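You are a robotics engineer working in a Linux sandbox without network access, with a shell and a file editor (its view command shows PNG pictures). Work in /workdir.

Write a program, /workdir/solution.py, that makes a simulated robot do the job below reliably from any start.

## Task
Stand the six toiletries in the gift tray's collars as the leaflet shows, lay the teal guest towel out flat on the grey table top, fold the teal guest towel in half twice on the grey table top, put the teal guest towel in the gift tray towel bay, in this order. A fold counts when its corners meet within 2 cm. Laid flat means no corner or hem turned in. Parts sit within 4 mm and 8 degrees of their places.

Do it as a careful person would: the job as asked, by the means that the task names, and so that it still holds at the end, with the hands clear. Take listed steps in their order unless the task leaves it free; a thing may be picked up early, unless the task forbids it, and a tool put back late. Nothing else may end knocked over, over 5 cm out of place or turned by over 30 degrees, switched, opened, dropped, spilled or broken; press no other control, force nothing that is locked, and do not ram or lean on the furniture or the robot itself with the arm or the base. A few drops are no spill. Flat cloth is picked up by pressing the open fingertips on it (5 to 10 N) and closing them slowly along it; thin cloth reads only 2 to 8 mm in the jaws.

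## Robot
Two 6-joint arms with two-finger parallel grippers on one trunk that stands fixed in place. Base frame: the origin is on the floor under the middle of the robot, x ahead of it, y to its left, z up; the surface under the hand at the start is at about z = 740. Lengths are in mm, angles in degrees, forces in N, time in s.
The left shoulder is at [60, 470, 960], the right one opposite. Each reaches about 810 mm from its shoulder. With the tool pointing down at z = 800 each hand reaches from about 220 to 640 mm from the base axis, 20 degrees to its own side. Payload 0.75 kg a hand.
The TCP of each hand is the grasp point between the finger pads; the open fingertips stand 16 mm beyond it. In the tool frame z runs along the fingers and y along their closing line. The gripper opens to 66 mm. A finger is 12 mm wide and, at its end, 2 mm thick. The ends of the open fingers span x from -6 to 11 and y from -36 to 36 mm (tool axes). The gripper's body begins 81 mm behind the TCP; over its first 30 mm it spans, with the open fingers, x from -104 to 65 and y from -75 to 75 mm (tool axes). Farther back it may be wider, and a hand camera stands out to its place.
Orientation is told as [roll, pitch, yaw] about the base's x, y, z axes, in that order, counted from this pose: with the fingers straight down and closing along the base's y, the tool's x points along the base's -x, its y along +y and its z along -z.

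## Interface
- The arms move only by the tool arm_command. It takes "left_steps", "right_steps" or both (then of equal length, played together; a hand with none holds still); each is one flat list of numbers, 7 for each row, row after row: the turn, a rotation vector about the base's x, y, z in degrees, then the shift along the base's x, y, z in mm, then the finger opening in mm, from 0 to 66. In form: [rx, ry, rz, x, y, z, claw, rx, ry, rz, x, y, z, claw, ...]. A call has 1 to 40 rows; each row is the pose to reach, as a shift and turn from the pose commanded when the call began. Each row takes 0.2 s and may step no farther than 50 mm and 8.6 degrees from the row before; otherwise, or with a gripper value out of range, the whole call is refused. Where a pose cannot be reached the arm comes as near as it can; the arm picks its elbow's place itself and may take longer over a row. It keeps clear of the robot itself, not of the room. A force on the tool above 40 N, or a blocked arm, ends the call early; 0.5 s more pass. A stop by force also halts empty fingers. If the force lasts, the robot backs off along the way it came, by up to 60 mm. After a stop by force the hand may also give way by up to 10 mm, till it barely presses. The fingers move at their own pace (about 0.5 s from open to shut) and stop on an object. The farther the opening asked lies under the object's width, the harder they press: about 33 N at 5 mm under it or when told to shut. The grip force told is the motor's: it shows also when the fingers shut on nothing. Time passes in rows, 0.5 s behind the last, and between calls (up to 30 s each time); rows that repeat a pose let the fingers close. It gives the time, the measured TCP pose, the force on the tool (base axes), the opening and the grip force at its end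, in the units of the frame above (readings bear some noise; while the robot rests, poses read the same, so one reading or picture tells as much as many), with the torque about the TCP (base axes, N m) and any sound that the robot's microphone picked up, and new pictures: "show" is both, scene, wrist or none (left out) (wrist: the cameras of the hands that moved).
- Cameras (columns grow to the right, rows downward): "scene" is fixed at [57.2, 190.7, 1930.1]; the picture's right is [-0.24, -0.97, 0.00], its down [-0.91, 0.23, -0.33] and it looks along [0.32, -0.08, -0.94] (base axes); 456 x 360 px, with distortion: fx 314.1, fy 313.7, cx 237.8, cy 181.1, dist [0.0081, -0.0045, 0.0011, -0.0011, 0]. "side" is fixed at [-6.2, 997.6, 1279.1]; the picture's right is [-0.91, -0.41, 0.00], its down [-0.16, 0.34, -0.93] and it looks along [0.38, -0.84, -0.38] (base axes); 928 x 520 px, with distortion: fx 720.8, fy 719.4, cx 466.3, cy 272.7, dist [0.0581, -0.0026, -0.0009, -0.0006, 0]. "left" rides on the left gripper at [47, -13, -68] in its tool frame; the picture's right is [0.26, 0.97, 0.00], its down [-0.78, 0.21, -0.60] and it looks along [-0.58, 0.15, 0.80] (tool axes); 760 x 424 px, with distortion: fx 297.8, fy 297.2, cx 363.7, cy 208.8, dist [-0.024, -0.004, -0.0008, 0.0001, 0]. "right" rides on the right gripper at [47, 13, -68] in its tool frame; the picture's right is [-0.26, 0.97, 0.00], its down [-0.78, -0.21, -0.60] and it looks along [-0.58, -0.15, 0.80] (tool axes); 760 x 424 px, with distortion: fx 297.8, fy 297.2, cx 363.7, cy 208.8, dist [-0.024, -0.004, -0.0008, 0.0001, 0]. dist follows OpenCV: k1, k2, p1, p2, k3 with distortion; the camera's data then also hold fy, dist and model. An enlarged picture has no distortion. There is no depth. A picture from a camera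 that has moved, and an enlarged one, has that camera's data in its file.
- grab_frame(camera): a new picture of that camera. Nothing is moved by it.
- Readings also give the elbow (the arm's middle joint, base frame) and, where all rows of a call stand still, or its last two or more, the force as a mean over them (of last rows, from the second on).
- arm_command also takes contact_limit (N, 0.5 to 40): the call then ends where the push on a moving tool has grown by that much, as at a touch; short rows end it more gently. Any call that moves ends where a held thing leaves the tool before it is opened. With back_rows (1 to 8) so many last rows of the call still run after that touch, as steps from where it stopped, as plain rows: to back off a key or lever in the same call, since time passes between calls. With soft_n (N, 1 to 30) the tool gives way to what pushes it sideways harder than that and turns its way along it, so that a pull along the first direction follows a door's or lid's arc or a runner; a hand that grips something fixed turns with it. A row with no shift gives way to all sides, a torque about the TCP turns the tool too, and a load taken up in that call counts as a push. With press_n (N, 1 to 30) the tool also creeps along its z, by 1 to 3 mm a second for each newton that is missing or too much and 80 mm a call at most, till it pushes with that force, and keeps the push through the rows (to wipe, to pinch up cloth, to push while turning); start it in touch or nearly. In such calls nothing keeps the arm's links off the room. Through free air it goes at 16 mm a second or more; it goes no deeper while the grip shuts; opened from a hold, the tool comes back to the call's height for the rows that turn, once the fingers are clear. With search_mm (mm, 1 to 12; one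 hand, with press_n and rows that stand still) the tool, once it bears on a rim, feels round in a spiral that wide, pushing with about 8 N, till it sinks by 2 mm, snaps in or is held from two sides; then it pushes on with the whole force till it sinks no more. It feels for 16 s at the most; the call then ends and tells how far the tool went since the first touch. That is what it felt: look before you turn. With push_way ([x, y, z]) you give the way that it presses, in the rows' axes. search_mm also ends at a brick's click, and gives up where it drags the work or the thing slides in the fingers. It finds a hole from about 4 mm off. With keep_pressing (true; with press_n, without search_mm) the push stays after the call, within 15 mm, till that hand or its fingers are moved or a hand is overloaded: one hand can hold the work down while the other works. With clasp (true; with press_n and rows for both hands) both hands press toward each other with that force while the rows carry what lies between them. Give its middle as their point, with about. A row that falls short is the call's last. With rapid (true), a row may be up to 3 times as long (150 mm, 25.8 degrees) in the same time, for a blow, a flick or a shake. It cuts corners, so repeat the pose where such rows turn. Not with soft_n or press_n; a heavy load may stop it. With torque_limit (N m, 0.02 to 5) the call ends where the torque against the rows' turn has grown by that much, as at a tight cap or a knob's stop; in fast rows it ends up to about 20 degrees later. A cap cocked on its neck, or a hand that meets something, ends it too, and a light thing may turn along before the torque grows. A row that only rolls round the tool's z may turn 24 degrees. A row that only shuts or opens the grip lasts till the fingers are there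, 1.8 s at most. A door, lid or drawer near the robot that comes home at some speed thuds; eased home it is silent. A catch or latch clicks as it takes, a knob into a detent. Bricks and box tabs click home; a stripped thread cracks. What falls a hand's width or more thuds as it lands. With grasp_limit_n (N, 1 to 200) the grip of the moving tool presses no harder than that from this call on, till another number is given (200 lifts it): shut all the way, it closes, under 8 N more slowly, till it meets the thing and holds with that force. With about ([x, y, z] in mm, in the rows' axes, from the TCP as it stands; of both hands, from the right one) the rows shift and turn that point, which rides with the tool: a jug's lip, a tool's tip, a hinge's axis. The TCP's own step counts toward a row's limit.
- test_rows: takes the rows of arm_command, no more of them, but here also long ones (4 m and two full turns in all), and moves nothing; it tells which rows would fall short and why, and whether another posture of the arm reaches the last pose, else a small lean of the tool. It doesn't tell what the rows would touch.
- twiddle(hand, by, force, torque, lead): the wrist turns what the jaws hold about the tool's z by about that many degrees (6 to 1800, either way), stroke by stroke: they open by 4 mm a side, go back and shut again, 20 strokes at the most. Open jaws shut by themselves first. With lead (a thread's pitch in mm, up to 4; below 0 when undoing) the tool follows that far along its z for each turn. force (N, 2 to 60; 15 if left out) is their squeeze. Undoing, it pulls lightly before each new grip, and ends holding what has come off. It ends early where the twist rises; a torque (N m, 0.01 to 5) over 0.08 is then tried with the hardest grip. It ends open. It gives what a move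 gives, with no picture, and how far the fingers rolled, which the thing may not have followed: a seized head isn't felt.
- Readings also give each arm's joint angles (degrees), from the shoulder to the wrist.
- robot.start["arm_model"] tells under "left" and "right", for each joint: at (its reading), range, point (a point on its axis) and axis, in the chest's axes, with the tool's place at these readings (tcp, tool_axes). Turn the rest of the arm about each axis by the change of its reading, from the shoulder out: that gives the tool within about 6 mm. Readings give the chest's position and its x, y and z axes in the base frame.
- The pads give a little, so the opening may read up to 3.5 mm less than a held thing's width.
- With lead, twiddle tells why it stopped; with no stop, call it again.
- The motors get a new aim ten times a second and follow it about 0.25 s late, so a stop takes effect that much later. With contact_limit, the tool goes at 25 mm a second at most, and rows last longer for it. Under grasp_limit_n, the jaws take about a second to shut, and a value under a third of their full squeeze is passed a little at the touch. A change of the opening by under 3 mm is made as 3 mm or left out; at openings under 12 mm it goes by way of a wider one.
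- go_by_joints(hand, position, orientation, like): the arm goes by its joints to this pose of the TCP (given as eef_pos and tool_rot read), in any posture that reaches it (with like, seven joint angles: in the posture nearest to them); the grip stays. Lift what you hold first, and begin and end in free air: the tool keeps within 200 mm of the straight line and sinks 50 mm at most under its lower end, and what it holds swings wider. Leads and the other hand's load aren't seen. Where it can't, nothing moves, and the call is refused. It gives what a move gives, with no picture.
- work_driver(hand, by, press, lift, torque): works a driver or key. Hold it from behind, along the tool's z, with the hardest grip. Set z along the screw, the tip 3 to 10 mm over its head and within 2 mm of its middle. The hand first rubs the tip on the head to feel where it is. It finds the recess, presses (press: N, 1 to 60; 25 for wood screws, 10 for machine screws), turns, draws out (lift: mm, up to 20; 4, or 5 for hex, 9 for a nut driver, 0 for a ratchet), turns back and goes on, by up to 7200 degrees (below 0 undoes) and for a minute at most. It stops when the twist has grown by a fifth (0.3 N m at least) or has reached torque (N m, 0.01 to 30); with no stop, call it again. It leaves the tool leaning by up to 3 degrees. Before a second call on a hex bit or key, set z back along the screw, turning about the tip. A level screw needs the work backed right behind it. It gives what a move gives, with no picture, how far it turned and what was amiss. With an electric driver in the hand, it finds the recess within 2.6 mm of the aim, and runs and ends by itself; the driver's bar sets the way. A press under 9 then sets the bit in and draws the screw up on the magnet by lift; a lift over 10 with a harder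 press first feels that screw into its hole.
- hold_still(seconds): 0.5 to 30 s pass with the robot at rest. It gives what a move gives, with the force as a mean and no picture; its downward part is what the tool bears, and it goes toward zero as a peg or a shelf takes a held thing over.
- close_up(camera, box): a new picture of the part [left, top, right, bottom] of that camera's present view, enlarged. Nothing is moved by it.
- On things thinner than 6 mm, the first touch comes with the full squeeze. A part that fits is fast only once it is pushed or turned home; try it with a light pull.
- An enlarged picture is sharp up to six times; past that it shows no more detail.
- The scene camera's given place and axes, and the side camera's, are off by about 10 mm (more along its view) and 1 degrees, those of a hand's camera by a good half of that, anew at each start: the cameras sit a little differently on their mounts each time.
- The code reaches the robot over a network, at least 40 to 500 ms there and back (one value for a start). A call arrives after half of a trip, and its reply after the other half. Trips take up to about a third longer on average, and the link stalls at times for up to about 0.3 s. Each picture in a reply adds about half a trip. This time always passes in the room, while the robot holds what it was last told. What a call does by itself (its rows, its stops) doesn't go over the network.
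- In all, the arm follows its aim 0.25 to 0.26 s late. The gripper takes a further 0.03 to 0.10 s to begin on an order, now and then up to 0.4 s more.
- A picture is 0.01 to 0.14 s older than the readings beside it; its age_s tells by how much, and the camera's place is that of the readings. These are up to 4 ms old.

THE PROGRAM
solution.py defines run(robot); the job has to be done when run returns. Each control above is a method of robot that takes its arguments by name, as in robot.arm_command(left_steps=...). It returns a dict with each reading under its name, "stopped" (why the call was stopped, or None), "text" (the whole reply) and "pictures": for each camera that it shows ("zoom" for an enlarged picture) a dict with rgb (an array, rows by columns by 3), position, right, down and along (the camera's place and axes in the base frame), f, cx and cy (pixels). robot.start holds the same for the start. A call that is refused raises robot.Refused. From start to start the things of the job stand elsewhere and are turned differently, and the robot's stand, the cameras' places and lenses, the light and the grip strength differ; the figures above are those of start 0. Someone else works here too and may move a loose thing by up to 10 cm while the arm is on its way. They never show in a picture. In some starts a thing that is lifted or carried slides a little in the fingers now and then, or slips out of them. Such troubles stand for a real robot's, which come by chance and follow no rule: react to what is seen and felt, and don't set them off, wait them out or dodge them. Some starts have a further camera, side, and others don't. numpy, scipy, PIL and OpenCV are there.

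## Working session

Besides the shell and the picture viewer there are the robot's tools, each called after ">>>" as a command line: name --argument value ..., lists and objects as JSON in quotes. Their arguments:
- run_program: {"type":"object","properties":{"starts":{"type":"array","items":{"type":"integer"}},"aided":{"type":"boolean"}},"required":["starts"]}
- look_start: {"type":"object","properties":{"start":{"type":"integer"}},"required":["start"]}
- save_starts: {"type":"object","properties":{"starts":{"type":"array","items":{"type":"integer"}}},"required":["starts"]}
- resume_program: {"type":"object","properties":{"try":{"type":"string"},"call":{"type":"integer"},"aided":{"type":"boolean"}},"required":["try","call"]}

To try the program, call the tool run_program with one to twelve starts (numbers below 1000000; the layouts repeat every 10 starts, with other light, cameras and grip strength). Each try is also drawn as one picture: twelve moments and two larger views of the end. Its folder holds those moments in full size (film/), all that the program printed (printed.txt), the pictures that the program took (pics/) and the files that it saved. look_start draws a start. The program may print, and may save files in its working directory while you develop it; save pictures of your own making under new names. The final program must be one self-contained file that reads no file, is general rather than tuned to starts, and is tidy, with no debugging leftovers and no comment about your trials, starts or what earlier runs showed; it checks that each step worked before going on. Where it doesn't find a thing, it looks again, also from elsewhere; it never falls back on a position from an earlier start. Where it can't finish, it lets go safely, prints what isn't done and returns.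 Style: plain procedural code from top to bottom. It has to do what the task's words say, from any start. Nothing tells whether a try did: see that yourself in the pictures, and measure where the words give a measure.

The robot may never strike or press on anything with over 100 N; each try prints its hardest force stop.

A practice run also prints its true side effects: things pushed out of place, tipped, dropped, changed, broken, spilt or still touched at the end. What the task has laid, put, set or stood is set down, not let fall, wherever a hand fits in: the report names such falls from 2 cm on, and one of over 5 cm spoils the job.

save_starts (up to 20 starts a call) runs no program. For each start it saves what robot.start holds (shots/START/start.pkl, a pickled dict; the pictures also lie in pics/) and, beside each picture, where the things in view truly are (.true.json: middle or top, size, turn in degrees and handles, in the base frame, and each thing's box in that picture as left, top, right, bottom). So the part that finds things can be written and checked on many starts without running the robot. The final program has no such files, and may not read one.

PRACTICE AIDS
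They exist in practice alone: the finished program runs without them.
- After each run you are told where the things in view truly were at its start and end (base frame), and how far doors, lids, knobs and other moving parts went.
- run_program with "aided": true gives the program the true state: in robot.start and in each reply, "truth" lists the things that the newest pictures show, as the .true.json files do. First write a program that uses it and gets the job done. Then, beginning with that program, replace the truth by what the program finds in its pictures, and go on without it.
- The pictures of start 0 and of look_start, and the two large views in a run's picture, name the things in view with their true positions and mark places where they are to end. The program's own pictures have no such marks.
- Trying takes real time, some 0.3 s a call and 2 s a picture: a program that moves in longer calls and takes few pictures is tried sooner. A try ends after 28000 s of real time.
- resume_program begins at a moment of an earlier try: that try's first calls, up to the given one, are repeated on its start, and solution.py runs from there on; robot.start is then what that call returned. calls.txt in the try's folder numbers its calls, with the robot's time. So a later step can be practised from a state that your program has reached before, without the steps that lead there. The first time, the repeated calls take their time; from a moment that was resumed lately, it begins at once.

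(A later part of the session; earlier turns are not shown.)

```bash
cd /workdir && wc -l src/*.py exp/*.py && cat src/h_cloth.py src/i_hold.py
```

```text
   267 src/a_motion.py
   268 src/b_vision.py
   116 src/c_tray.py
   245 src/d_things.py
   109 src/e_room.py
   127 src/f_survey.py
   416 src/g_items.py
    54 src/h_cloth.py
   213 src/i_hold.py
    97 src/j_flat.py
    94 src/k_fold.py
    85 exp/base.py
   116 exp/dev_tail.py
    23 exp/e1.py
    22 exp/e2.py
    23 exp/e3.py
    31 exp/e4.py
     9 exp/e5.py
    24 exp/e6.py
    42 exp/e7.py
    21 exp/w0.py
    30 exp/w1.py
     7 exp/w2.py
     8 exp/w3.py
    12 exp/w4.py
    19 exp/w5.py
    12 exp/w6.py
    18 exp/w7.py
    16 exp/w8.py
     9 exp/w9.py
     6 exp/wrun.py
  2539 total


# ---------------------------------------------------------------- the towel's outline

TOWEL, PLY = (290.0, 350.0), 6.0


def outline_of(cloth, low, cell):
    """Points 2 mm apart around a map's patch, anticlockwise."""
    contour = max(cv2.findContours(cloth.astype(np.uint8), cv2.RETR_EXTERNAL, cv2.CHAIN_APPROX_NONE)[0], key=len)
    loop = low + cell * contour[:, 0, ::-1]
    loop = (np.roll(loop, 1, axis=0) + loop + np.roll(loop, -1, axis=0)) / 3
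    loop = np.r_[loop, loop[:1]]
    way = np.r_[0, np.cumsum(np.linalg.norm(np.diff(loop, axis=0), axis=1))]
    marks = np.arange(0, way[-1], 2.0)
    return np.c_[np.interp(marks, way, loop[:, 0]), np.interp(marks, way, loop[:, 1]), np.full(len(marks), TABLE)]


def vertices(loop, arm=36):
    """The outline's convex points, each with its index, its angle, the direction inward and the rim beside it."""
    ahead, behind = (np.roll(loop, sign * arm // 2, axis=0) - loop for sign in (-1, 1))
    angles = np.degrees(np.arctan2(np.cross(ahead, behind)[:, 2], np.sum(ahead * behind, 1))) % 360
    least = np.min([np.roll(angles, shift) for shift in range(-arm // 3, arm // 3 + 1)], axis=0)
    return [dict(index=i, point=loop[i], angle=angles[i], inward=unit(unit(ahead[i]) + unit(behind[i])),
                 rim=np.roll(loop, 28 - i, axis=0)[:57] - loop[i])
            for i in np.flatnonzero((angles == least) & (angles < 150))]


def stand_off(middle):
    """Open both hands and take them high up on either side of the point, looking at it."""
    paths = {}
    for hand in HANDS:
        S["arm"][hand]["claw"] = 66.0
        y = np.clip(middle[1], -120, 160) + SIDE[hand] * 290
        goal = np.array([np.clip(middle[0] - 60, 290, 400), y, 1150]), attitude(-SIDE[hand] * 88, 10)
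        paths[hand] = [raised(hand_pose(hand), 900), goal]
    move(paths, pace=42)


def survey_towel():
    """Both hands' views of the towel, and its outline."""
    for _ in range(3):
        stand_off(S["towel"])
        views = [look(hand) for hand in HANDS]
        cloth = towel_map(views, TABLE + PLY / 2, 2.0)
        if cloth.sum() < 1000:
            cloth = towel_map([look("scene")], TABLE + PLY, 2.0)
            if cloth.sum() < 1000:
                break
            views = []
        last, S["towel"] = S["towel"], at(MAP_LOW + 2.0 * np.argwhere(cloth).mean(0), TABLE)
        if views and length(S["towel"] - last) < 110:
            return views, outline_of(cloth, MAP_LOW, 2.0)
    raise GiveUp("the towel is nowhere to be seen")


# ---------------------------------------------------------------- holding cloth

ANY_WAY = block((0, 180), (0, -15, 15, -30, 30, -45, 45), (-15, 0, 15, 30))  # facing, askew and tilt of a pinch
ACROSS = block((-90, 90), (0, -10, 10, -20, 20), (-15, 0, 15, 25, 35))


def sight_vertex(hand, vertex, z):
    """Where the hand's camera has the vertex from close by; None if it is not there."""
    view, rim = look(hand), vertex["rim"]
    teal = np.minimum(tint(view["rgb"], TEAL, 2.0), 0.09) + np.where(behind_fingers(view), np.nan, 0).astype(np.float32)
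    along = unit(rim[6:] - rim[:-6])
    pose, share, _ = fit_edges(view, (at(vertex["point"], z), np.eye(3)),
                               lambda _: [(teal, 0.02, rim[3:-3], along, np.cross(along, Z))],
                               (16, 10, 6, 4), [0.05, 0.05, 3, 12, 12, 0.05], within=3)
    return at(pose[0], TABLE) if share > 0.4 else None


def yaw_of(hand):
    """Where the hand would face if it stood upright, counted on from where its arm points."""
    point, axes = hand_pose(hand)
    lean = np.cross(axes[:, 2], -Z)
    axes = turn(unit(lean) * np.degrees(np.arccos(-axes[2, 2]))) @ axes
    return facing(hand, point) + wrap(bearing(-axes[:, 0]) - facing(hand, point))


def leaning(hand, point, yaw, points):
    """The pose at the point, facing yaw, that leans no more than reach and room ask for."""
    outward, best = heading(facing(hand, point)), (-np.inf, None)
    for lean in range(0, 76, 5):
        for way in (outward, -X, X) if lean else (X,):
            pose = point, turn(np.cross(way, Z) * lean) @ attitude(yaw)
            margin = min(slack(hand, pose) - 10, trunk_gap(pose), clearance(pose, hand_boxes(None, 10), points) - 12)
            best = max(best, (margin, pose), key=lambda entry: entry[0])
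        if best[0] > 0:
            break
    return best[1]


def over(pose, height=70):
    """The pose from which the hand sees the spot that it is to pinch."""
    return pose[0] + height * Z + (0.3 * height) * unit(pose[1][:, 0] * [1, 1, 0]), pose[1]


def pinches(hand, vertex, inset, ways=ANY_WAY, dip=0):
    """The poses in which the hand can pinch the cloth that far in from the vertex, as (cost, pose), the best first."""
    point, points, found = at(vertex["point"] + inset * vertex["inward"], TABLE + PLY), obstacles(heap=False), []
    for about, askew, tilt in ways:
        pose = point, turn(np.cross(vertex["inward"], Z) * dip) @ attitude(bearing(vertex["inward"]) + about + askew, tilt)
        spare = min(slack(hand, pose), slack(hand, over(pose)))
        if spare > 3 and min(trunk_gap(pose), trunk_gap(over(pose))) > -3:
            room = min(clearance(here, hand_boxes(None, 66), points) for here in (pose, over(pose)))
            if room > 5:
                found.append((abs(askew) / 15 + abs(tilt) / 20 + abs(read_joints(hand, pose)[5]) / 90
                              + max(0, 10 - spare) / 4 + max(0, 20 - room) / 8, pose))
    return sorted(found, key=lambda entry: entry[0])


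def hands_apart(poses):
    """The gap between the two hands at these poses."""
    skin = np.concatenate([block(*np.linspace(*box, 4).T) for box in PALM])
    return clearance(poses["left"], hand_boxes(None, 66), placed(poses["right"], skin))


def two_pinches(pair, *how):
    """The best poses for the left and the right hand on these two vertices, as (cost, poses); None if there are none."""
    options = [(a[0] + b[0], dict(left=a[1], right=b[1]))
               for b in pinches("right", pair["right"], *how)[:12] for a in pinches("left", pair["left"], *how)[:12]]
    for cost, poses in sorted(options, key=lambda entry: entry[0]):
        if hands_apart(poses) > 25 and hands_apart({hand: over(pose) for hand, pose in poses.items()}) > 15:
            return cost, poses
    return None


def together(*stages, **options):
    """Take the hands through these stages, each of which has a pose for each hand; go on if cloth slips from one."""
    for _ in range(3):
        stopped = move({hand: [stage[hand] for stage in stages] for hand in stages[0]}, **options)
        if "held thing" not in (stopped or ""):
            break
        gaps = [sum(length(pose[0] - hand_pose(hand)[0]) for hand, pose in stage.items()) for stage in stages]
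        stages = stages[int(np.argmin(gaps)):]


def has_cloth(hand):
    return opening(hand) > 1.0


def pinch(goals, spots, gape=40.0, plies=1):
    """Look again at each hand's spot, press the open fingertips on the cloth and close them along it. On several
    plies the inner finger stays where it is and pins them. Gives for each hand where it pressed and how much
    cloth it has beyond the fingertips, or None if the cloth was not there or not caught."""
    for hand in set(HANDS) - set(goals):
        park(hand)
    together({hand: raised(over(pose), 960) for hand, pose in goals.items()},
             {hand: over(pose) for hand, pose in goals.items()}, pace=42)
    seen = {hand: sight_vertex(hand, spots[hand], TABLE + PLY * (plies - 0.5)) for hand in goals}
    if any(point is None for point in seen.values()):
        return None
    goals = {hand: (point + seen[hand] - spots[hand]["point"] + 3 * (plies - 1) * Z, axes) for hand, (point, axes) in goals.items()}
    for hand in goals:
        S["arm"][hand]["claw"] = gape
    above = {hand: (point + (10 + PLY * plies) * Z, axes) for hand, (point, axes) in goals.items()}
    together(above, pace=16)
    settle(above, within=2.5, tries=2)
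    together(goals, pace=6)

    def press(widths):
        slide = {hand: spots[hand]["inward"] * (plies > 1) / 2 for hand in goals}
        command(press_n=7 + (plies > 1), push_way=[0, 0, -1], **{hand + "_steps": [
            float(v) for width in widths for v in (0, 0, 0, *slide[hand] * (gape - width), width)] for hand in goals})

    press([gape] * 5)
    bites = {}
    for hand in goals:
        tip = hand_pose(hand)[0]
        close = sight_vertex(hand, dict(spots[hand], point=seen[hand]), tip[2] + PLY * plies / 3)
        bites[hand] = tip, (tip - (seen[hand] if close is None else close)) @ spots[hand]["inward"] + gape / 2
    press([*np.linspace(gape, 0, 9), 0])
    set_claws({hand: 0 for hand in goals})
    for hand in goals:
        S["arm"][hand]["lag"] = np.zeros(6)
    if all(has_cloth(hand) for hand in goals):
        return bites
    release({hand: np.zeros(3) for hand in goals})
    return None


def gap_between_hands():
    return length(hand_pose("left")[0] - hand_pose("right")[0])


def stretch():
    """Draw the hands apart until the cloth between them is taut."""
    def apart(mm):
        command(**{hand + "_steps": [0, 0, 0, 0, SIDE[hand] * mm / 2, 0, 0] for hand in HANDS})

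    apart(20)
    start, asked = gap_between_hands(), 0
    while asked - (gap_between_hands() - start) < 12 and gap_between_hands() < 430:
        apart(20)
        asked += 20
    apart(gap_between_hands() - start - asked - 6)
    for hand in HANDS:
        S["arm"][hand]["lag"] = np.zeros(6)


def laying_place():
    """The middle line of the flat towel, and the least and the greatest x at which it may lie."""
    y, edge, page = max(130.0, S["tray"][0][1] + 350), S["tray"][0][0] - TRAY_HALF - 45, leaflet_points()
    return y, edge + 10, page[np.abs(page[:, 1] - y) < 200, 0].min(initial=700) - 12


def sweep(paths, **options):
    """Take the fingertips, which hold cloth, through these points, turning the hands to their yaws on the way."""
    points, poses = obstacles(heap=False), {}
    corners = {hand: [hand_pose(hand)[0], *path] for hand, path in paths.items()}
    counts = np.max([np.linalg.norm(np.diff(path, axis=0), axis=1) for path in corners.values()], axis=0) // 60 + 1
    for hand, path in corners.items():
        spots = np.concatenate([np.linspace(a, b, int(count) + 1)[1:] for a, b, count in zip(path, path[1:], counts)])
        yaws = np.linspace(yaw_of(hand), S["arm"][hand]["yaw"], len(spots) + 1)[1:]
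        poses[hand] = [leaning(hand, spot, yaw, points) for spot, yaw in zip(spots, yaws)]
    together(*(dict(zip(poses, stage)) for stage in zip(*poses.values())), **options)


def abreast(gap, *stages):
    """Paths for both hands, that far apart on either side of the towel's lane, through these (x, z)."""
    return {hand: [np.array([x, laying_place()[0] + SIDE[hand] * gap / 2, z]) for x, z in stages] for hand in HANDS}


def release(ways):
    """Open the hands, each shifting its way so that the finger behind stays where it is, and lift them off."""
    together(*({hand: shifted(hand, (4.5 * way + 0.7 * Z) * row) for hand, way in ways.items()} for row in range(1, 5)),
             widen=10.5)
    together({hand: shifted(hand, 70 * Z) for hand in ways}, pace=15)


def spread_out(reach):
    """Lift the cloth that both hands hold, which reaches that far from them, stretch it, and draw it down on the
    table, its body trailing on the side where it lay."""
    _, near, far = laying_place()
    left, right = (hand_pose(hand)[0] for hand in HANDS)
    spin, away = 90 - bearing(left - right), np.cross(left - right, S["towel"] - right)[2] > 0
    together({hand: shifted(hand, 110 * Z) for hand in HANDS}, pace=25)
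    for hand in HANDS:
        S["arm"][hand]["yaw"] = np.clip(yaw_of(hand) + spin, -125 - 43 * SIDE[hand], 125 - 43 * SIDE[hand])
    if away:
        start, end = near + 25, min(far - 22, max(near + 30, 235) + reach - 20, near + 335)
    else:
        start, end = min(far - 45, near + 300), max(near + 40, min(240, far - reach + 15))
    top, way = TABLE + reach - 5, 1 if away else -1
    sweep(abreast(np.clip(gap_between_hands() - 30, 200, 300), (near + 150, top + 45)), pace=30)
    stretch()
    gap = gap_between_hands()
    sweep(abreast(gap, (start, top), (start, top - 25)), pace=22, rest=5)
    sweep(abreast(gap, (start + 50 * way, top - 65), (end - 30 * way, 790), (end, TABLE + 12)), pace=30)
    release({hand: np.zeros(3) for hand in HANDS})
    S["towel"] = np.array([(start + end) / 2, laying_place()[0], TABLE])


def draw_out(hand):
    """Lift the towel by the one spot that the hand holds, so that it falls open, and draw it down along its lane."""
    y, near, far = laying_place()
    here, x = hand_pose(hand)[0], min(near + 150, far - 150)
    S["arm"][hand]["yaw"] = yaw_of(hand)
    start, end = (y - 150, y + 230) if hand == "left" else (y + 20, y - 160)
    sweep({hand: [here + 120 * Z, at((here + S["towel"]) / 2, TABLE + 440)]}, pace=25)
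    S["arm"][hand]["yaw"] = np.clip(yaw_of(hand), -80 - 30 * SIDE[hand], 80 - 30 * SIDE[hand])
    sweep({hand: [np.array([x, start, TABLE + 440]), np.array([x, start, TABLE + 400])]}, pace=30, rest=4)
    sweep({hand: [np.array([x, end - 30 * SIDE[hand], 800]), np.array([x, end, TABLE + 14])]}, pace=30)
    release({hand: np.zeros(3)})
    S["towel"] = np.array([x, y, TABLE])
```

```bash
cd /workdir && cat src/j_flat.py src/k_fold.py exp/e7.py exp/w9.py
```

```text
# ---------------------------------------------------------------- laying the towel flat

def spot_on(loop, index, inward, reach=28):
    """A point of the outline, with the direction inward and that many points of the rim on either side."""
    rim = np.roll(loop, reach - index, axis=0)[:2 * reach + 1]
    return dict(point=rim[reach], inward=inward, rim=rim - rim[reach])


def hems_of(loop):
    """The straight stretches of the outline between two square corners, each with its ends, length and bulge."""
    corners, hems = [v["index"] for v in vertices(loop) if 70 < v["angle"] < 112], []
    for first, last in zip(corners, corners[1:] + [index + len(loop) for index in corners[:1]]):
        run = np.roll(loop, -first, axis=0)[:last - first + 1]
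        along = unit(run[-1] - run[0])
        hem = dict(first=first, last=last, ends=run[[0, -1]], along=along, length=length(run[-1] - run[0]),
                   bulge=np.abs(np.cross(run - run[0], along)[:, 2]).max())
        if hem["bulge"] < 22 and hem["length"] > 90:
            hems.append(hem)
    return hems


def hem_pairs(loop, hem, steps=4):
    """Pairs of spots near the ends of a hem, with how much less good they are than its corners."""
    inward = np.cross(Z, hem["along"])
    return [(a + b, spot_on(loop, hem["first"] + 11 + 12 * a, inward), spot_on(loop, hem["last"] - 11 - 12 * b, inward))
            for a in range(steps) for b in range(steps) if hem["length"] - 24 * (a + b) > 245]


def far_pairs(loop):
    """Pairs of vertices far apart, those first that are likeliest to be the ends of a hem."""
    found = vertices(loop)
    return [(max(a["angle"] - 90, 0) / 15 + max(b["angle"] - 90, 0) / 15 + abs(length(a["point"] - b["point"]) - 320) / 30, a, b)
            for i, a in enumerate(found) for b in found[:i] if length(a["point"] - b["point"]) > 190]


def best_pair(pairs, *how):
    """Of these (cost, spot, spot), the pair that the hands can best pinch, as (spots, poses); None if there is none."""
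    best = np.inf, None
    for cost, *spots in sorted(pairs, key=lambda entry: entry[0]):
        for a, b in (spots, spots[::-1]):
            pair = dict(left=a, right=b)
            found = cost < best[0] and abs(wrap(bearing(a["point"] - b["point"]) - 90)) < 110 and two_pinches(pair, *how)
            if found and cost + found[0] < best[0]:
                best = cost + found[0], (pair, found[1])
    return best[1]


def lies_flat(hems):
    """Whether the outline is that of the whole towel, and where and how the folds need it."""
    y, near, _ = laying_place()
    sizes = [hem["length"] - TOWEL[int(abs(hem["along"][1]) > 0.95)] for hem in hems]
    corners = np.array([hem["ends"][0] for hem in hems])
    return (len(hems) == 4 and max(np.abs(sizes)) < 14 and max(hem["bulge"] for hem in hems) < 9
            and corners[:, 0].min() > near - 8 and abs(corners[:, 1].mean() - y) < 45)


def next_hold(loop):
    """Where to take the towel so that spreading it opens it most: (spots, poses, how far the cloth reaches)."""
    hems = [hem for hem in hems_of(loop) if 255 < hem["length"] < TOWEL[1] + 20]
    long = [hem for hem in hems if hem["length"] > TOWEL[0] + 22]
    if not long and len(hems) == 4:
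        long = [hem for hem in hems if abs(hem["along"][0]) > 0.7]
    for chosen, reach in ((long, TOWEL[0]), ([hem for hem in hems if hem["length"] > TOWEL[0] - 20], TOWEL[1])):
        found = best_pair([pair for hem in chosen for pair in hem_pairs(loop, hem)], 18)
        if found:
            return *found, reach
    found = best_pair(far_pairs(loop), 22)
    return found and (*found, TOWEL[1] + 20)


def single_hold(loop):
    """The sharpest vertex that one hand can pinch, as (spots, poses); None if there is none."""
    options = [(cost + vertex["angle"] / 15 + 3 * (hand == "right") + S["dice"].uniform(0, 3), hand, vertex, pose)
               for vertex in vertices(loop) for hand in HANDS for cost, pose in pinches(hand, vertex, 24)[:1]]
    if not options:
        return None
    _, hand, vertex, pose = min(options, key=lambda option: option[0])
    return {hand: vertex}, {hand: pose}


def lay_flat():
    """Spread the towel again and again until it lies flat; gives its outline."""
    for attempt in range(24):
        loop = survey_towel()[1]
        if lies_flat(hems_of(loop)):
            return loop
        hold = next_hold(loop) if attempt % 7 != 6 else None
        if hold:
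            if pinch(hold[1], hold[0]):
                spread_out(hold[2])
            continue
        hold = single_hold(loop)
        if hold and pinch(hold[1], hold[0]):
            draw_out(*hold[0])
    raise GiveUp("the towel does not come to lie flat")


# ---------------------------------------------------------------- folding

ARC = ((0.09, 0.2), (0.3, 0.3), (0.55, 0.3), (0.78, 0.19), (0.92, 0.07), (1, 0))  # shares of the way: along and up


def landing_axes(hand, point, back):
    """The attitude in which the hand best lays a hem down at the point: its fingers leaning back toward the crease."""
    yaw, points = yaw_of(hand), obstacles(heap=False)
    for dip, tilt, _ in block((12, 6, 0, -9, -18), (0, 15, -15, 30, -30), (0,)):
        pose = point, turn(np.cross(back, Z) * dip) @ attitude(yaw, tilt)
        if slack(hand, pose) > 6 and trunk_gap(pose) > 25 and clearance(pose, hand_boxes(None, 42), points) > 12:
            return pose[1]
    return leaning(hand, point, yaw, points)[1]


def fold_over(spots, poses, marks, gape, plies, allowance):
    """Pinch the spots on one hem and lay them on the marks on the opposite one; tells whether the cloth was caught."""
    bites = pinch(poses, spots, gape, plies)
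    if not bites:
        return False
    starts, ends = {hand: hand_pose(hand) for hand in spots}, {}

    def aim(hand, mark):
        (pressed, bite), back = bites[hand], marks[hand]["inward"]
        point = at(pressed + marks[hand]["point"] - spots[hand]["point"], TABLE + 12 + 2 * PLY * plies)
        point = point + back * (bite - (point - mark) @ back) + allowance
        ends[hand] = point, landing_axes(hand, point, back)

    def arc(stages):
        steps = {hand: step_between(starts[hand], ends[hand]) for hand in spots}
        return [{hand: nudged(starts[hand], step * share + np.r_[0, 0, 0, Z * rise * length(step[3:])])
                 for hand, step in steps.items()} for share, rise in stages]

    marks = {hand: dict(mark, point=mark["point"] + (15 if plies == 1 else 5) * mark["inward"]) for hand, mark in marks.items()}
    for hand in spots:
        aim(hand, marks[hand]["point"])
    together(*arc(ARC[:-2]), pace=20)
    for hand in spots:
        seen = sight_vertex(hand, marks[hand], TABLE + PLY * (plies - 0.5))
        if seen is not None:
            aim(hand, seen)
    together(*arc(ARC[-2:]), pace=12)
    release({hand: -mark["inward"] for hand, mark in marks.items()})
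    return True


def fold_once(loop):
    """Fold the far hem onto the near one. The upper ply goes a little to the right, since the second fold
    takes more from the ply that is then outermost."""
    hems = sorted(hems_of(loop), key=lambda hem: hem["ends"][:, 0].mean())
    hold = best_pair(hem_pairs(loop, hems[-1], 1), 8, ACROSS)
    _, left, right = hem_pairs(loop, hems[0], 1)[0]
    return hold and fold_over(*hold, dict(left=left, right=right), 40, 1, -3 * X - 5 * Y)


def middle_spot(loop, hem):
    return spot_on(loop, (hem["first"] + hem["last"]) // 2, np.cross(Z, hem["along"]), 50)


def fold_again(loop):
    """Fold the left end onto the right one."""
    hems = sorted(hems_of(loop), key=lambda hem: hem["ends"][:, 1].mean())
    spot, mark = middle_spot(loop, hems[-1]), middle_spot(loop, hems[0])
    options = pinches("left", spot, 12, ACROSS, 8)
    return options and fold_over(dict(left=spot), dict(left=options[0][1]), dict(left=mark), 46, 2, -7 * Y)


def put_in_bay(loop):
    """Take the folded towel by its four corners and draw it down into the bay."""
    hems = hems_of(loop)
    end, middle = min(hems, key=lambda hem: hem["ends"][:, 1].mean()), np.mean([hem["ends"][0] for hem in hems], axis=0)
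    spot = spot_on(loop, end["first"] + 10, turn(Z * -20) @ np.cross(Z, end["along"]))
    options = pinches("right", spot, 12, ACROSS, 25) or pinches("right", spot, 12, ACROSS, 18)
    if not options or not pinch(dict(right=options[0][1]), dict(right=spot), 44, 4):
        return False
    here, spin = hand_pose("right")[0], wrap(bearing(S["tray"][1][:, 0]) - bearing(end["along"]))
    trail = turn(Z * spin) @ (middle - at(here, TABLE))

    def over_bay(*stages):
        goal = placed(S["tray"], (BAY - 6) * X + 6 * -Y + TRAY_FLOOR * Z) - trail
        return dict(right=[goal + share * trail + height * Z for share, height in stages])

    S["arm"]["right"]["yaw"] = yaw_of("right") + spin
    sweep(dict(right=[here + trail + 130 * Z, here + trail + 250 * Z]), pace=18)
    sweep(over_bay((0.5, 260)), pace=25)
    if not follow_tray(look("right"), 8):
        regain_tray()
    sweep(over_bay((1.9, 250), (1.9, 200)), pace=25, rest=4)
    sweep(over_bay((1.1, 135), (0.3, 50), (0, 18)), pace=18)
    release(dict(right=-unit(trail)))
    S["towel"] = placed(S["tray"], BAY * X)
    return True
def corner_shots(tag,loop,hands):
    hems=sorted(hems_of(loop),key=lambda h:h['ends'][:,0].mean())
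    if len(hems)!=4: return
    for hand in hands:
        c=hems[0]['ends'][0 if hand=='left' else 1]+10*Z; s=SIDE[hand]
        for name,ax in (('top',attitude(-20*s,-26)),('end',attitude(-90*s,15)),('near',attitude(0,0))):
            p=pose_to_see(hand,c+np.array([10,-10*s,0]),ax,160)
            if slack(hand,p)<2 or trunk_gap(p)<0: log('skip',name); continue
            travel(hand,p,pace=40); keep(tag+name,look(hand,c+block((-30,55),(-55*s,30*s),(0,))),corner=c,shot=True,hems=hems)
        go(hand,raised(hand_pose(hand),900),pace=40)
        if hand=='left': park(hand)
def spy_folds():
    G=globals(); pn,rl=pinch,release
    def pinch_(*a):
        r=pn(*a); log('   bites',r and [round(b[1]) for b in r.values()],[opening(h) for h in a[0]]); return r
    def release_(w):
        if any(length(v)>0 for v in w.values()): log('   landed',[(hand_pose(h)[0].round().tolist(),opening(h)) for h in w],tc().round().astype(int).tolist())
        rl(w)
    G['pinch'],G['release']=pinch_,release_
def towel_trial(cycles):
    for cycle in range(cycles):
        log('===== flatten'); loop=lay_flat()
        log('===== fold 1')
        if not fold_once(loop): continue
        loop=survey_towel()[1]; corner_shots('f1',loop,HANDS)
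        if len(hems_of(loop))!=4: continue
        log('===== fold 2')
        if not fold_again(loop): continue
        loop=survey_towel()[1]; corner_shots('f2',loop,['right'])
        if len(hems_of(loop))==4 and cycle>=cycles-2:
            log('===== bay'); r=put_in_bay(loop); log('BAY',r,tc().round().astype(int).tolist()); park('right'); keep('bay',look('scene',tray_points()))
            if r: return
def run(robot):
    robot=Proxy(robot)
    try:
        begin(robot); S['towel']=at(S['heap'].mean(0),TABLE); S['dice']=np.random.default_rng(0)
        for n in ITEMS:
            log('=====',n); pack(n)
        S['heap']=np.empty((0,3)); spy_cloth(); spy_folds()
        towel_trial(2)
    except Exception: log(traceback.format_exc()); print('failed')
    log('END',robot.n); dump(); save_state('state.pkl')
def run(robot):
    robot=Proxy(robot)
    try:
        resume(robot); S.setdefault('dice',np.random.default_rng(0))
        if 'towel' not in S: S['towel']=at(S['heap'].mean(0),TABLE)
        S['heap']=np.empty((0,3)); spy_cloth(); spy_folds(); body(robot)
    except Exception: log(traceback.format_exc()); print('failed')
    log('END',robot.n); dump()
def body(robot): towel_trial(2)
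```

```bash
cd /workdir && cat src/a_motion.py exp/dev_tail.py
```

```text
"""Pack the gift tray: six toiletries into their collars, then the towel spread, folded and laid in.

Lengths are in mm and angles in degrees, in the base frame. A pose is a pair (point, axes).
A hand's pose is that of the point midway between its fingertips.
"""
import cv2
import numpy as np
from scipy.optimize import least_squares
from scipy.spatial import ConvexHull

HANDS = ("left", "right")
SIDE = {"left": 1, "right": -1}
TABLE = 740.0
X, Y, Z = np.eye(3)
S = {}  # all that is measured during the job


class GiveUp(Exception):
    """A step that did not work, however it was tried."""


# ---------------------------------------------------------------- geometry

def turn(vector):
    return cv2.Rodrigues(np.radians(np.asarray(vector, float)))[0]


def turn_of(axes):
    return np.degrees(cv2.Rodrigues(axes)[0].ravel())


def length(v):
    return float(np.linalg.norm(v))


def unit(v):
    return v / (np.linalg.norm(v, axis=-1, keepdims=True) + 1e-9)


def wrap(angle, period=360):
    return (angle + period / 2) % period - period / 2


def bearing(v):
    return float(np.degrees(np.arctan2(v[1], v[0])))


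def heading(yaw):
    return turn(Z * yaw)[:, 0]


def at(point, z):
    return np.array([point[0], point[1], z], float)


def chain(a, b):
    """The pose b, given in the frame a, in the frame that a is given in."""
    return a[0] + a[1] @ b[0], a[1] @ b[1]


def inverse(pose):
    return -pose[1].T @ pose[0], pose[1].T


def placed(pose, points):
    return pose[0] + points @ pose[1].T


def nudged(pose, step):
    """The pose turned about its own point by step[:3] and shifted by step[3:]."""
    return pose[0] + step[3:], turn(step[:3]) @ pose[1]


def step_between(a, b):
    return np.r_[turn_of(b[1] @ a[1].T), b[0] - a[0]]


def attitude(yaw, tilt=0.0, roll=0.0):
    """Tool axes of a hand that faces yaw, its fingers leaning forward from straight down by tilt."""
    return turn(Z * yaw) @ turn(-Y * tilt) @ turn(X * roll) @ np.diag([-1.0, 1.0, -1.0])


# ---------------------------------------------------------------- the arms

TIP = 16.0  # from the TCP to the fingertips
PAD_MIDDLE = 2.0 * X  # the pads lie a little beside the tool's axis
FOREARM_TO_TOOL = np.array([[0.0, 0, 1], [0, 1, 0], [-1, 0, 0]])
JOINT_LOW = np.array([-170, -88, -76, -170, 15, -170])
JOINT_HIGH = np.array([170, 78, 75, 170, 123, 170])
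FRICTION_LAG = np.array([0.27, 0.56, 0.49, 0.15, 0.14, 0.32])  # how far a moving joint trails its aim


def set_up_arms(robot):
    S.update(robot=robot, reply=robot.start, arm={}, held={})
    chest = np.array(robot.start["chest position"])
    for hand in HANDS:
        model = robot.start["arm_model"][hand]
        shoulder, elbow, wrist = (np.array(model["point"][i]) for i in (1, 3, 5))
        S["arm"][hand] = dict(
            shoulder=chest + shoulder,
            links=(length(elbow - shoulder), length(wrist - elbow), length(model["tcp"] - wrist) + TIP),
            offsets=np.zeros(6), lag=np.zeros(6), claw=66.0)


def forward(hand, q):
    """The hand's pose at these joint angles."""
    arm = S["arm"][hand]
    upper, fore, tool = arm["links"]
    waist = turn(Z * q[0])
    forearm = waist @ turn(Y * (q[1] + q[2]))
    axes = forearm @ turn(X * q[3]) @ turn(Y * q[4]) @ turn(X * q[5]) @ FOREARM_TO_TOOL
    elbow = arm["shoulder"] + upper * (waist @ turn(Y * q[1]))[:, 2]
    return elbow + fore * forearm[:, 0] + tool * axes[:, 2], axes


def joints(hand, pose):
    """The joint angles that give the pose, or that come nearest to it."""
    arm = S["arm"][hand]
    upper, fore, tool = arm["links"]
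    wrist = pose[0] - tool * pose[1][:, 2] - arm["shoulder"]
    span = length(wrist)
    at_shoulder = np.degrees(np.arccos(np.clip((upper**2 + span**2 - fore**2) / (2 * upper * span), -1, 1)))
    at_elbow = np.degrees(np.arccos(np.clip((upper**2 + fore**2 - span**2) / (2 * upper * fore), -1, 1)))
    q = [bearing(wrist), bearing([wrist[2], length(wrist[:2])]) - at_shoulder, 90 - at_elbow]
    m = (turn(Z * q[0]) @ turn(Y * (q[1] + q[2]))).T @ pose[1] @ FOREARM_TO_TOOL.T
    bend = np.degrees(np.arccos(np.clip(m[0, 0], -1, 1)))
    return np.array(q + [bearing([-m[2, 0], m[1, 0]]), bend, bearing([m[0, 2], m[0, 1]])])


def true_pose(hand, q):
    """Where the hand really is when its joints read q."""
    point, axes = forward(hand, q + S["arm"][hand]["offsets"])
    return point + axes @ PAD_MIDDLE, axes


def read_joints(hand, pose):
    """What the joints read when the hand really is at the pose."""
    return joints(hand, (pose[0] - pose[1] @ PAD_MIDDLE, pose[1])) - S["arm"][hand]["offsets"]


def slack(hand, pose):
    """How far the joints are from their nearest limit at the pose; negative if it is out of reach."""
    q = read_joints(hand, pose)
    return float(min((q - JOINT_LOW).min(), (JOINT_HIGH - q).min()))


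def joints_now(hand):
    roll, pitch, yaw = S["reply"][hand + "_tool_rot"]
    axes = attitude(yaw, -pitch, roll)
    return joints(hand, (np.array(S["reply"][hand + "_eef_pos"]) + TIP * axes[:, 2], axes))


def hand_pose(hand):
    return true_pose(hand, joints_now(hand))


def opening(hand):
    return S["reply"][hand + "_opening"]


def force(hand):
    return np.array(S["reply"][hand + "_ft_force"])


def command(**arguments):
    S["reply"] = S["robot"].arm_command(**arguments)
    return S["reply"]["stopped"]


def tcp_step(hand, q_from, q_to):
    """The turn and shift of a row that takes the joints from one reading to another."""
    (a, a_axes), (b, b_axes) = forward(hand, q_from), forward(hand, q_to)
    return step_between((a - TIP * a_axes[:, 2], a_axes), (b - TIP * b_axes[:, 2], b_axes))


def within_reach(hand, pose):
    """The pose, drawn toward the shoulder if the arm is too short for it."""
    upper, fore, tool = S["arm"][hand]["links"]
    wrist = pose[0] - tool * pose[1][:, 2] - S["arm"][hand]["shoulder"]
    return pose[0] - unit(wrist) * max(0, length(wrist) - 0.989 * (upper + fore)), pose[1]


def joint_track(hand, poses, counts):
    """Joint readings along straight lines through the poses, and each joint's lag on the way."""
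    q, lag, start = joints_now(hand), S["arm"][hand]["lag"], hand_pose(hand)
    track = []
    for pose, count in zip(poses, counts):
        step = step_between(start, pose)
        for i in range(1, count + 1):
            q_next = read_joints(hand, within_reach(hand, nudged(start, step * i / count)))
            moving = np.abs(q_next - q) > 0.04
            lag = np.where(moving, np.sign(q_next - q) * FRICTION_LAG, lag)
            q = np.where(moving, q_next, q)
            track.append((q_next, lag))
        start = pose
    return track


def eased(tracks, aims):
    """The tracks, with further rows wherever one would step farther than a row may."""
    result = {hand: [] for hand in tracks}
    for i in range(len(next(iter(tracks.values())))):
        steps = [tcp_step(hand, aims[hand], sum(track[i])) for hand, track in tracks.items()]
        parts = 1 + int(max(max(length(step[:3]) / 8.2, length(step[3:]) / 48) for step in steps))
        for hand, track in tracks.items():
            q, lag = track[i]
            result[hand] += [(aim - lag, lag) for aim in np.linspace(aims[hand], q + lag, parts + 1)[1:]]
        aims = {hand: sum(track[i]) for hand, track in tracks.items()}
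    return result


def move(paths, pace=32.0, rest=0, widen=0.0, **options):
    """Take each hand through its list of poses, all in step, at pace mm a row, leading the aim by the joints'
    friction, while the fingers part by widen mm a row. Returns why the move was stopped, or None."""
    spans = []
    for hand, poses in paths.items():
        steps = [step_between(a, b) for a, b in zip([hand_pose(hand)] + poses, poses)]
        spans.append([max(length(s[3:]) / pace, length(s[:3]) / min(6.0, 2 + pace / 5)) for s in steps])
    counts = np.maximum(np.ceil(np.max(spans, axis=0)), 1).astype(int)
    tracks = {hand: joint_track(hand, poses, counts) for hand, poses in paths.items()}
    aims = {hand: joints_now(hand) + S["arm"][hand]["lag"] for hand in paths}
    tracks = eased({hand: track + track[-1:] * rest for hand, track in tracks.items()}, aims)
    for first in range(0, len(next(iter(tracks.values()))), 40):
        rows, before = {}, {hand: joints_now(hand) for hand in paths}
        for hand, track in tracks.items():
            rows[hand + "_steps"] = []
            for q, lag in track[first:first + 40]:
                S["arm"][hand]["claw"] = min(66.0, S["arm"][hand]["claw"] + widen)
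                rows[hand + "_steps"] += [float(v) for v in (*tcp_step(hand, aims[hand], q + lag), S["arm"][hand]["claw"])]
        stopped = command(**rows, **options)
        for hand, track in tracks.items():
            q, lag = track[first:first + 40][-1]
            aims[hand] = q + lag
            short = np.clip(q + lag - joints_now(hand), -FRICTION_LAG, FRICTION_LAG)
            far = np.abs(joints_now(hand) - before[hand]) > 0.15
            S["arm"][hand]["lag"] = np.zeros(6) if stopped else np.where(far, lag, short)
        if stopped:
            return stopped
    return None


def go(hand, *poses, **options):
    return move({hand: list(poses)}, **options)


def settle(goals, within=1.5, tries=4):
    """Correct the hands until they rest that near their goals; height counts for less."""
    for _ in range(tries):
        off = {hand: [goal] for hand, goal in goals.items()
               if length((step_between(hand_pose(hand), goal) * [1, 1, 1, 1, 1, 0.4])) > within}
        if not off or move(off, pace=10):
            return


def shifted(hand, shift):
    point, axes = hand_pose(hand)
    return point + shift, axes


def set_claws(openings, rows=2, **options):
    """Take the fingers to these openings, evenly over that many rows."""
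    steps = {}
    for hand, width in openings.items():
        widths = [*np.linspace(min(66, max(0, opening(hand))), width, rows)[1:], width]
        steps[hand + "_steps"] = [float(v) for w in widths for v in (0, 0, 0, 0, 0, 0, w)]
        S["arm"][hand]["claw"] = float(width)
    return command(**steps, **options)


# ======== development only
import pickle, time, traceback, sys
np.set_printoptions(suppress=True, linewidth=200, precision=1)
TRUE = {}
NAMES={'bath foam':'small bath foam bottle','soap':'rose soap carton','shower gel':'small shower gel bottle','bath oil':'bath oil vial','lip balm':'lip balm stick','body butter':'body butter jar','towel':'teal guest towel','tray':'gift tray','leaflet':'gift set leaflet'}
def log(*a):
    with open('log.txt','a') as f: f.write(' '.join(str(x) for x in a)+'\n')
def true(name): return TRUE.get(NAMES.get(name,name))
class Proxy:
    def __init__(s,robot):
        s.r=robot; s.start=robot.start; s.Refused=robot.Refused; s.n=0; s.t0=time.time(); s.note(robot.start)
    def note(s,r):
        for t in r.get('truth') or []: TRUE[t['name']]=t
    def __getattr__(s,k):
        def call(**a):
            r=getattr(s.r,k)(**a); s.n+=1; s.note(r)
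            f=sys._getframe(1); chain_=[]
            while f and len(chain_)<5 and f.f_code.co_name!='run': chain_.append(f.f_code.co_name); f=f.f_back
            who='<'.join(c for c in chain_ if c not in('command','go','<dictcomp>','<listcomp>'))
            if k=='arm_command':
                S['reply']=r
                log(f"#{s.n} t={r['time']:.0f} real={time.time()-s.t0:.0f} {who}",*[f"{h[0]} n={len(a[h+'_steps'])//7} {hand_pose(h)[0]} F={force(h)} o={opening(h)} g={r[h+'_grip_force']}" for h in HANDS if h+'_steps' in a],{x:y for x,y in a.items() if 'steps' not in x} or '',r['stopped'] or '',[l[:200] for l in r['text'].splitlines() if 'short' in l] or '',[l for l in r['text'].splitlines() if 'sound' in l.lower() or 'heard' in l.lower()] or '')
            else: log(f"#{s.n} {k} {a.get('camera','')} {who}")
            return r
        return call
KEEP=[]
def keep(tag,view,**more):
    KEEP.append(dict({k:v for k,v in view.items() if k not in('rgb','raw')},tag=tag,u8=np.clip(view['raw'],0,255).astype(np.uint8),truth=dict(TRUE),n=S['robot'].n,**more))
def dump():
    pickle.dump((KEEP,{k:v for k,v in S.items() if k not in('robot','reply')}),open('keep.pkl','wb'))
def save_state(name):
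    pickle.dump(dict({k:v for k,v in S.items() if k not in('robot','reply')},reply={k:v for k,v in S['reply'].items() if k!='pictures'}),open(name,'wb'))
def tpose(name):
    t=true(name); return np.r_[t['centre'],t['yaw'],t['tilt']] if t else None
def spy():
    G=globals(); fi,ft=fit_item,fit_tray
    def fit_item_(view,name,guess,doubt,spread,hidden=False):
        p,share=fi(view,name,guess,doubt,spread,hidden); who=sys._getframe(1).f_code.co_name
        if who not in('recognise','<listcomp>'):
            t=tpose(name)
            log(f'   fit {name} {who} share={share:.2f} step={step_between(guess,p)} mid={middle_of(name,p)} tilt={np.degrees(np.arccos(min(1,p[1][2,2]))):.1f} true={t}')
            keep(who,view,item=name,guess=guess,fit=p,share=share,held=dict(S['held']),tray=S['tray'],items=dict(S['item']),args=(doubt,spread))
        return p,share
    def fit_tray_(view,guess,doubt,hidden=False):
        r=ft(view,guess,doubt,hidden); who=sys._getframe(1).f_code.co_name
        if who=='follow_tray': log(f'   tray share={r[1]:.2f} step={step_between(guess,r[0])} at={r[0][0]} {turn_of(r[0][1])} true={tpose("tray")}')
        return r
    tf=track_face
    def track_face_(view,name,guess,face,hand_at):
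        p,m=tf(view,name,guess,face,hand_at); t=tpose(name); tt=true('tray')
        rel=placed(inverse(S['tray']),middle_of(name,p))-placed(inverse((at(tt['centre'],TABLE),turn(Z*(tt['yaw']+90)))),t[:3])
        log(f'   track {name} match={m:.2f} step={step_between(guess,p)} err_rel_tray={rel} true={t}')
        keep('track',view,item=name,guess=guess,fit=p,share=m,held=dict(S['held']),tray=S['tray'],items=dict(S['item']),face=face)
        return p,m
    G['fit_item'],G['fit_tray'],G['track_face']=fit_item_,fit_tray_,track_face_
def begin(robot):
    set_up_arms(robot); set_up_cameras(robot)
    S.update(leaflet=None,item={},heap=np.empty((0,3)),packed=[],collar={n:n for n in ITEMS}); S['ruled out']=[]; S['failed poses']=[]; S['misses']=[]
    learn_balance(view_of('scene',robot.start['pictures']['scene']))
    learn_the_rig()
    log('tray',S['tray'][0],tpose('tray'))
    for h in HANDS: log(h,S['arm'][h]['offsets'],S['camera'][h]['error'])
    take_stock()
    log('leaflet',S['leaflet'] and (placed(S['leaflet'],96.5*X),bearing(S['leaflet'][1][:,0])-90),tpose('leaflet'))
    for n,p in S['item'].items(): log(n,middle_of(n,p),round(bearing(p[1][:,0])),standing(p),tpose(n))
import glob
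def resume(robot):
    r=robot.start
    for f in sorted(glob.glob('/workdir/runs/*/state*.pkl'),reverse=True):
        try: s=pickle.load(open(f,'rb'))
        except Exception: continue
        p=s.get('reply',{})
        if abs(p.get('time',-9)-r['time'])<1.2 and all(length(np.array(p[h+'_eef_pos'])-r.get(h+'_eef_pos',p[h+'_eef_pos']))<3 for h in HANDS):
            S.update(s); S.update(robot=robot,reply=r if 'left_eef_pos' in r else p); robot.n=s.get('calls',0) or int(open(f.rsplit('/',1)[0]+'/calls.txt').read().splitlines()[-1].split()[0]); log('resumed',f); return
    raise RuntimeError('no state')
def mark(tag=''):
    S['calls']=S['robot'].n; save_state(f'state_{S["calls"]}.pkl'); log('MARK',tag,S['calls'])
def tc(fresh=True):
    if fresh: S['robot'].grab_frame(camera='scene')
    t=true('towel'); return np.array(t['own_corners'],float)
def snap(tag,cam='scene'):
    v=look(cam,block((170,640),(-260,330),(TABLE,)) if cam=='scene' else None); keep(tag,v); t=true('towel')
    log('SNAP',tag,np.array(t['own_corners']).round().astype(int).tolist(),'open',t.get('lies_open'),'top',t.get('top_z')); return v
def side(tag,box=((180,560),(-80,330),(TABLE,TABLE+140))):
    if 'side' not in S['camera']:
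        p=S['robot'].grab_frame(camera='side')['pictures']['side']
        S['camera']['side']=dict(given=camera_pose(p),error=np.zeros(6),lens=lens_of(p),balance=np.ones(3))
    v=look('side',block(*box)); keep(tag,v); t=true('towel')
    log('SNAP',tag,np.array(t['own_corners']).round().astype(int).tolist(),'open',t.get('lies_open'),'top',t.get('top_z')); return v
def shown(tag,views,loop):
    if not views: log("SHOW none"); return
    t=true('towel'); C=np.array(t['own_corners'],float); V=vertices(loop)
    KEEP.append(dict(tag=tag,map=[np.nan_to_num(from_above(v,np.where(behind_fingers(v)[...,None],np.float32(0),v['rgb']),(130,-330),(700,370),TABLE+3,1.5)).clip(0,255).astype(np.uint8) for v in views],loop=loop,V=V,C=C,n=S['robot'].n,towel=S['towel'],views=[dict({k:x for k,x in v.items() if k not in('rgb','raw')},u8=np.clip(v['raw'],0,255).astype(np.uint8)) for v in views]))
    log('SHOW',tag,C.round().astype(int).tolist(),'open',t.get('lies_open'),'top',t.get('top_z'),'hems',[(round(h['length']),round(h['bulge'])) for h in hems_of(loop)])
def show(tag):
    views,loop=survey_towel(); KEEP[-1]['tag']=tag; return views,loop,vertices(loop)
def spy_cloth():
    G=globals(); sv,st=sight_vertex,stretch; lk=look; last={}
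    def look_(*a): last['v']=lk(*a); return last['v']
    def sight_vertex_(hand,vertex,*a):
        p=sv(hand,vertex,*a); C=tc(False); log('   sight',hand,vertex['point'],'->',p,'true',C[np.linalg.norm(C-vertex['point'],axis=1).argmin()])
        if CLOSE: keep('sight',last['v'],sets=[((vertex['point'] if p is None else p)+vertex['rim']+3*Z,(0,255,255))])
        return p
    def stretch_():
        st(); log('   taut',round(gap_between_hands()),tc().round().astype(int).tolist())
    su,nh=survey_towel,next_hold
    def survey_(*a):
        r=su(*a); shown('',*r); mark(); return r
    def next_hold_(loop,*a):
        r=nh(loop,*a); log('   hold',r and [[(p[0][:2].round(),round(bearing(-p[1][:,0])),round(np.degrees(np.arccos(-p[1][2,2])))) for p in r[1].values()],r[2]])
        if r: KEEP[-1]['hold']=[p[0] for p in r[1].values()]
        return r
    G['look'],G['sight_vertex'],G['stretch'],G['survey_towel'],G['next_hold']=look_,sight_vertex_,stretch_,survey_,next_hold_
CLOSE=False
```

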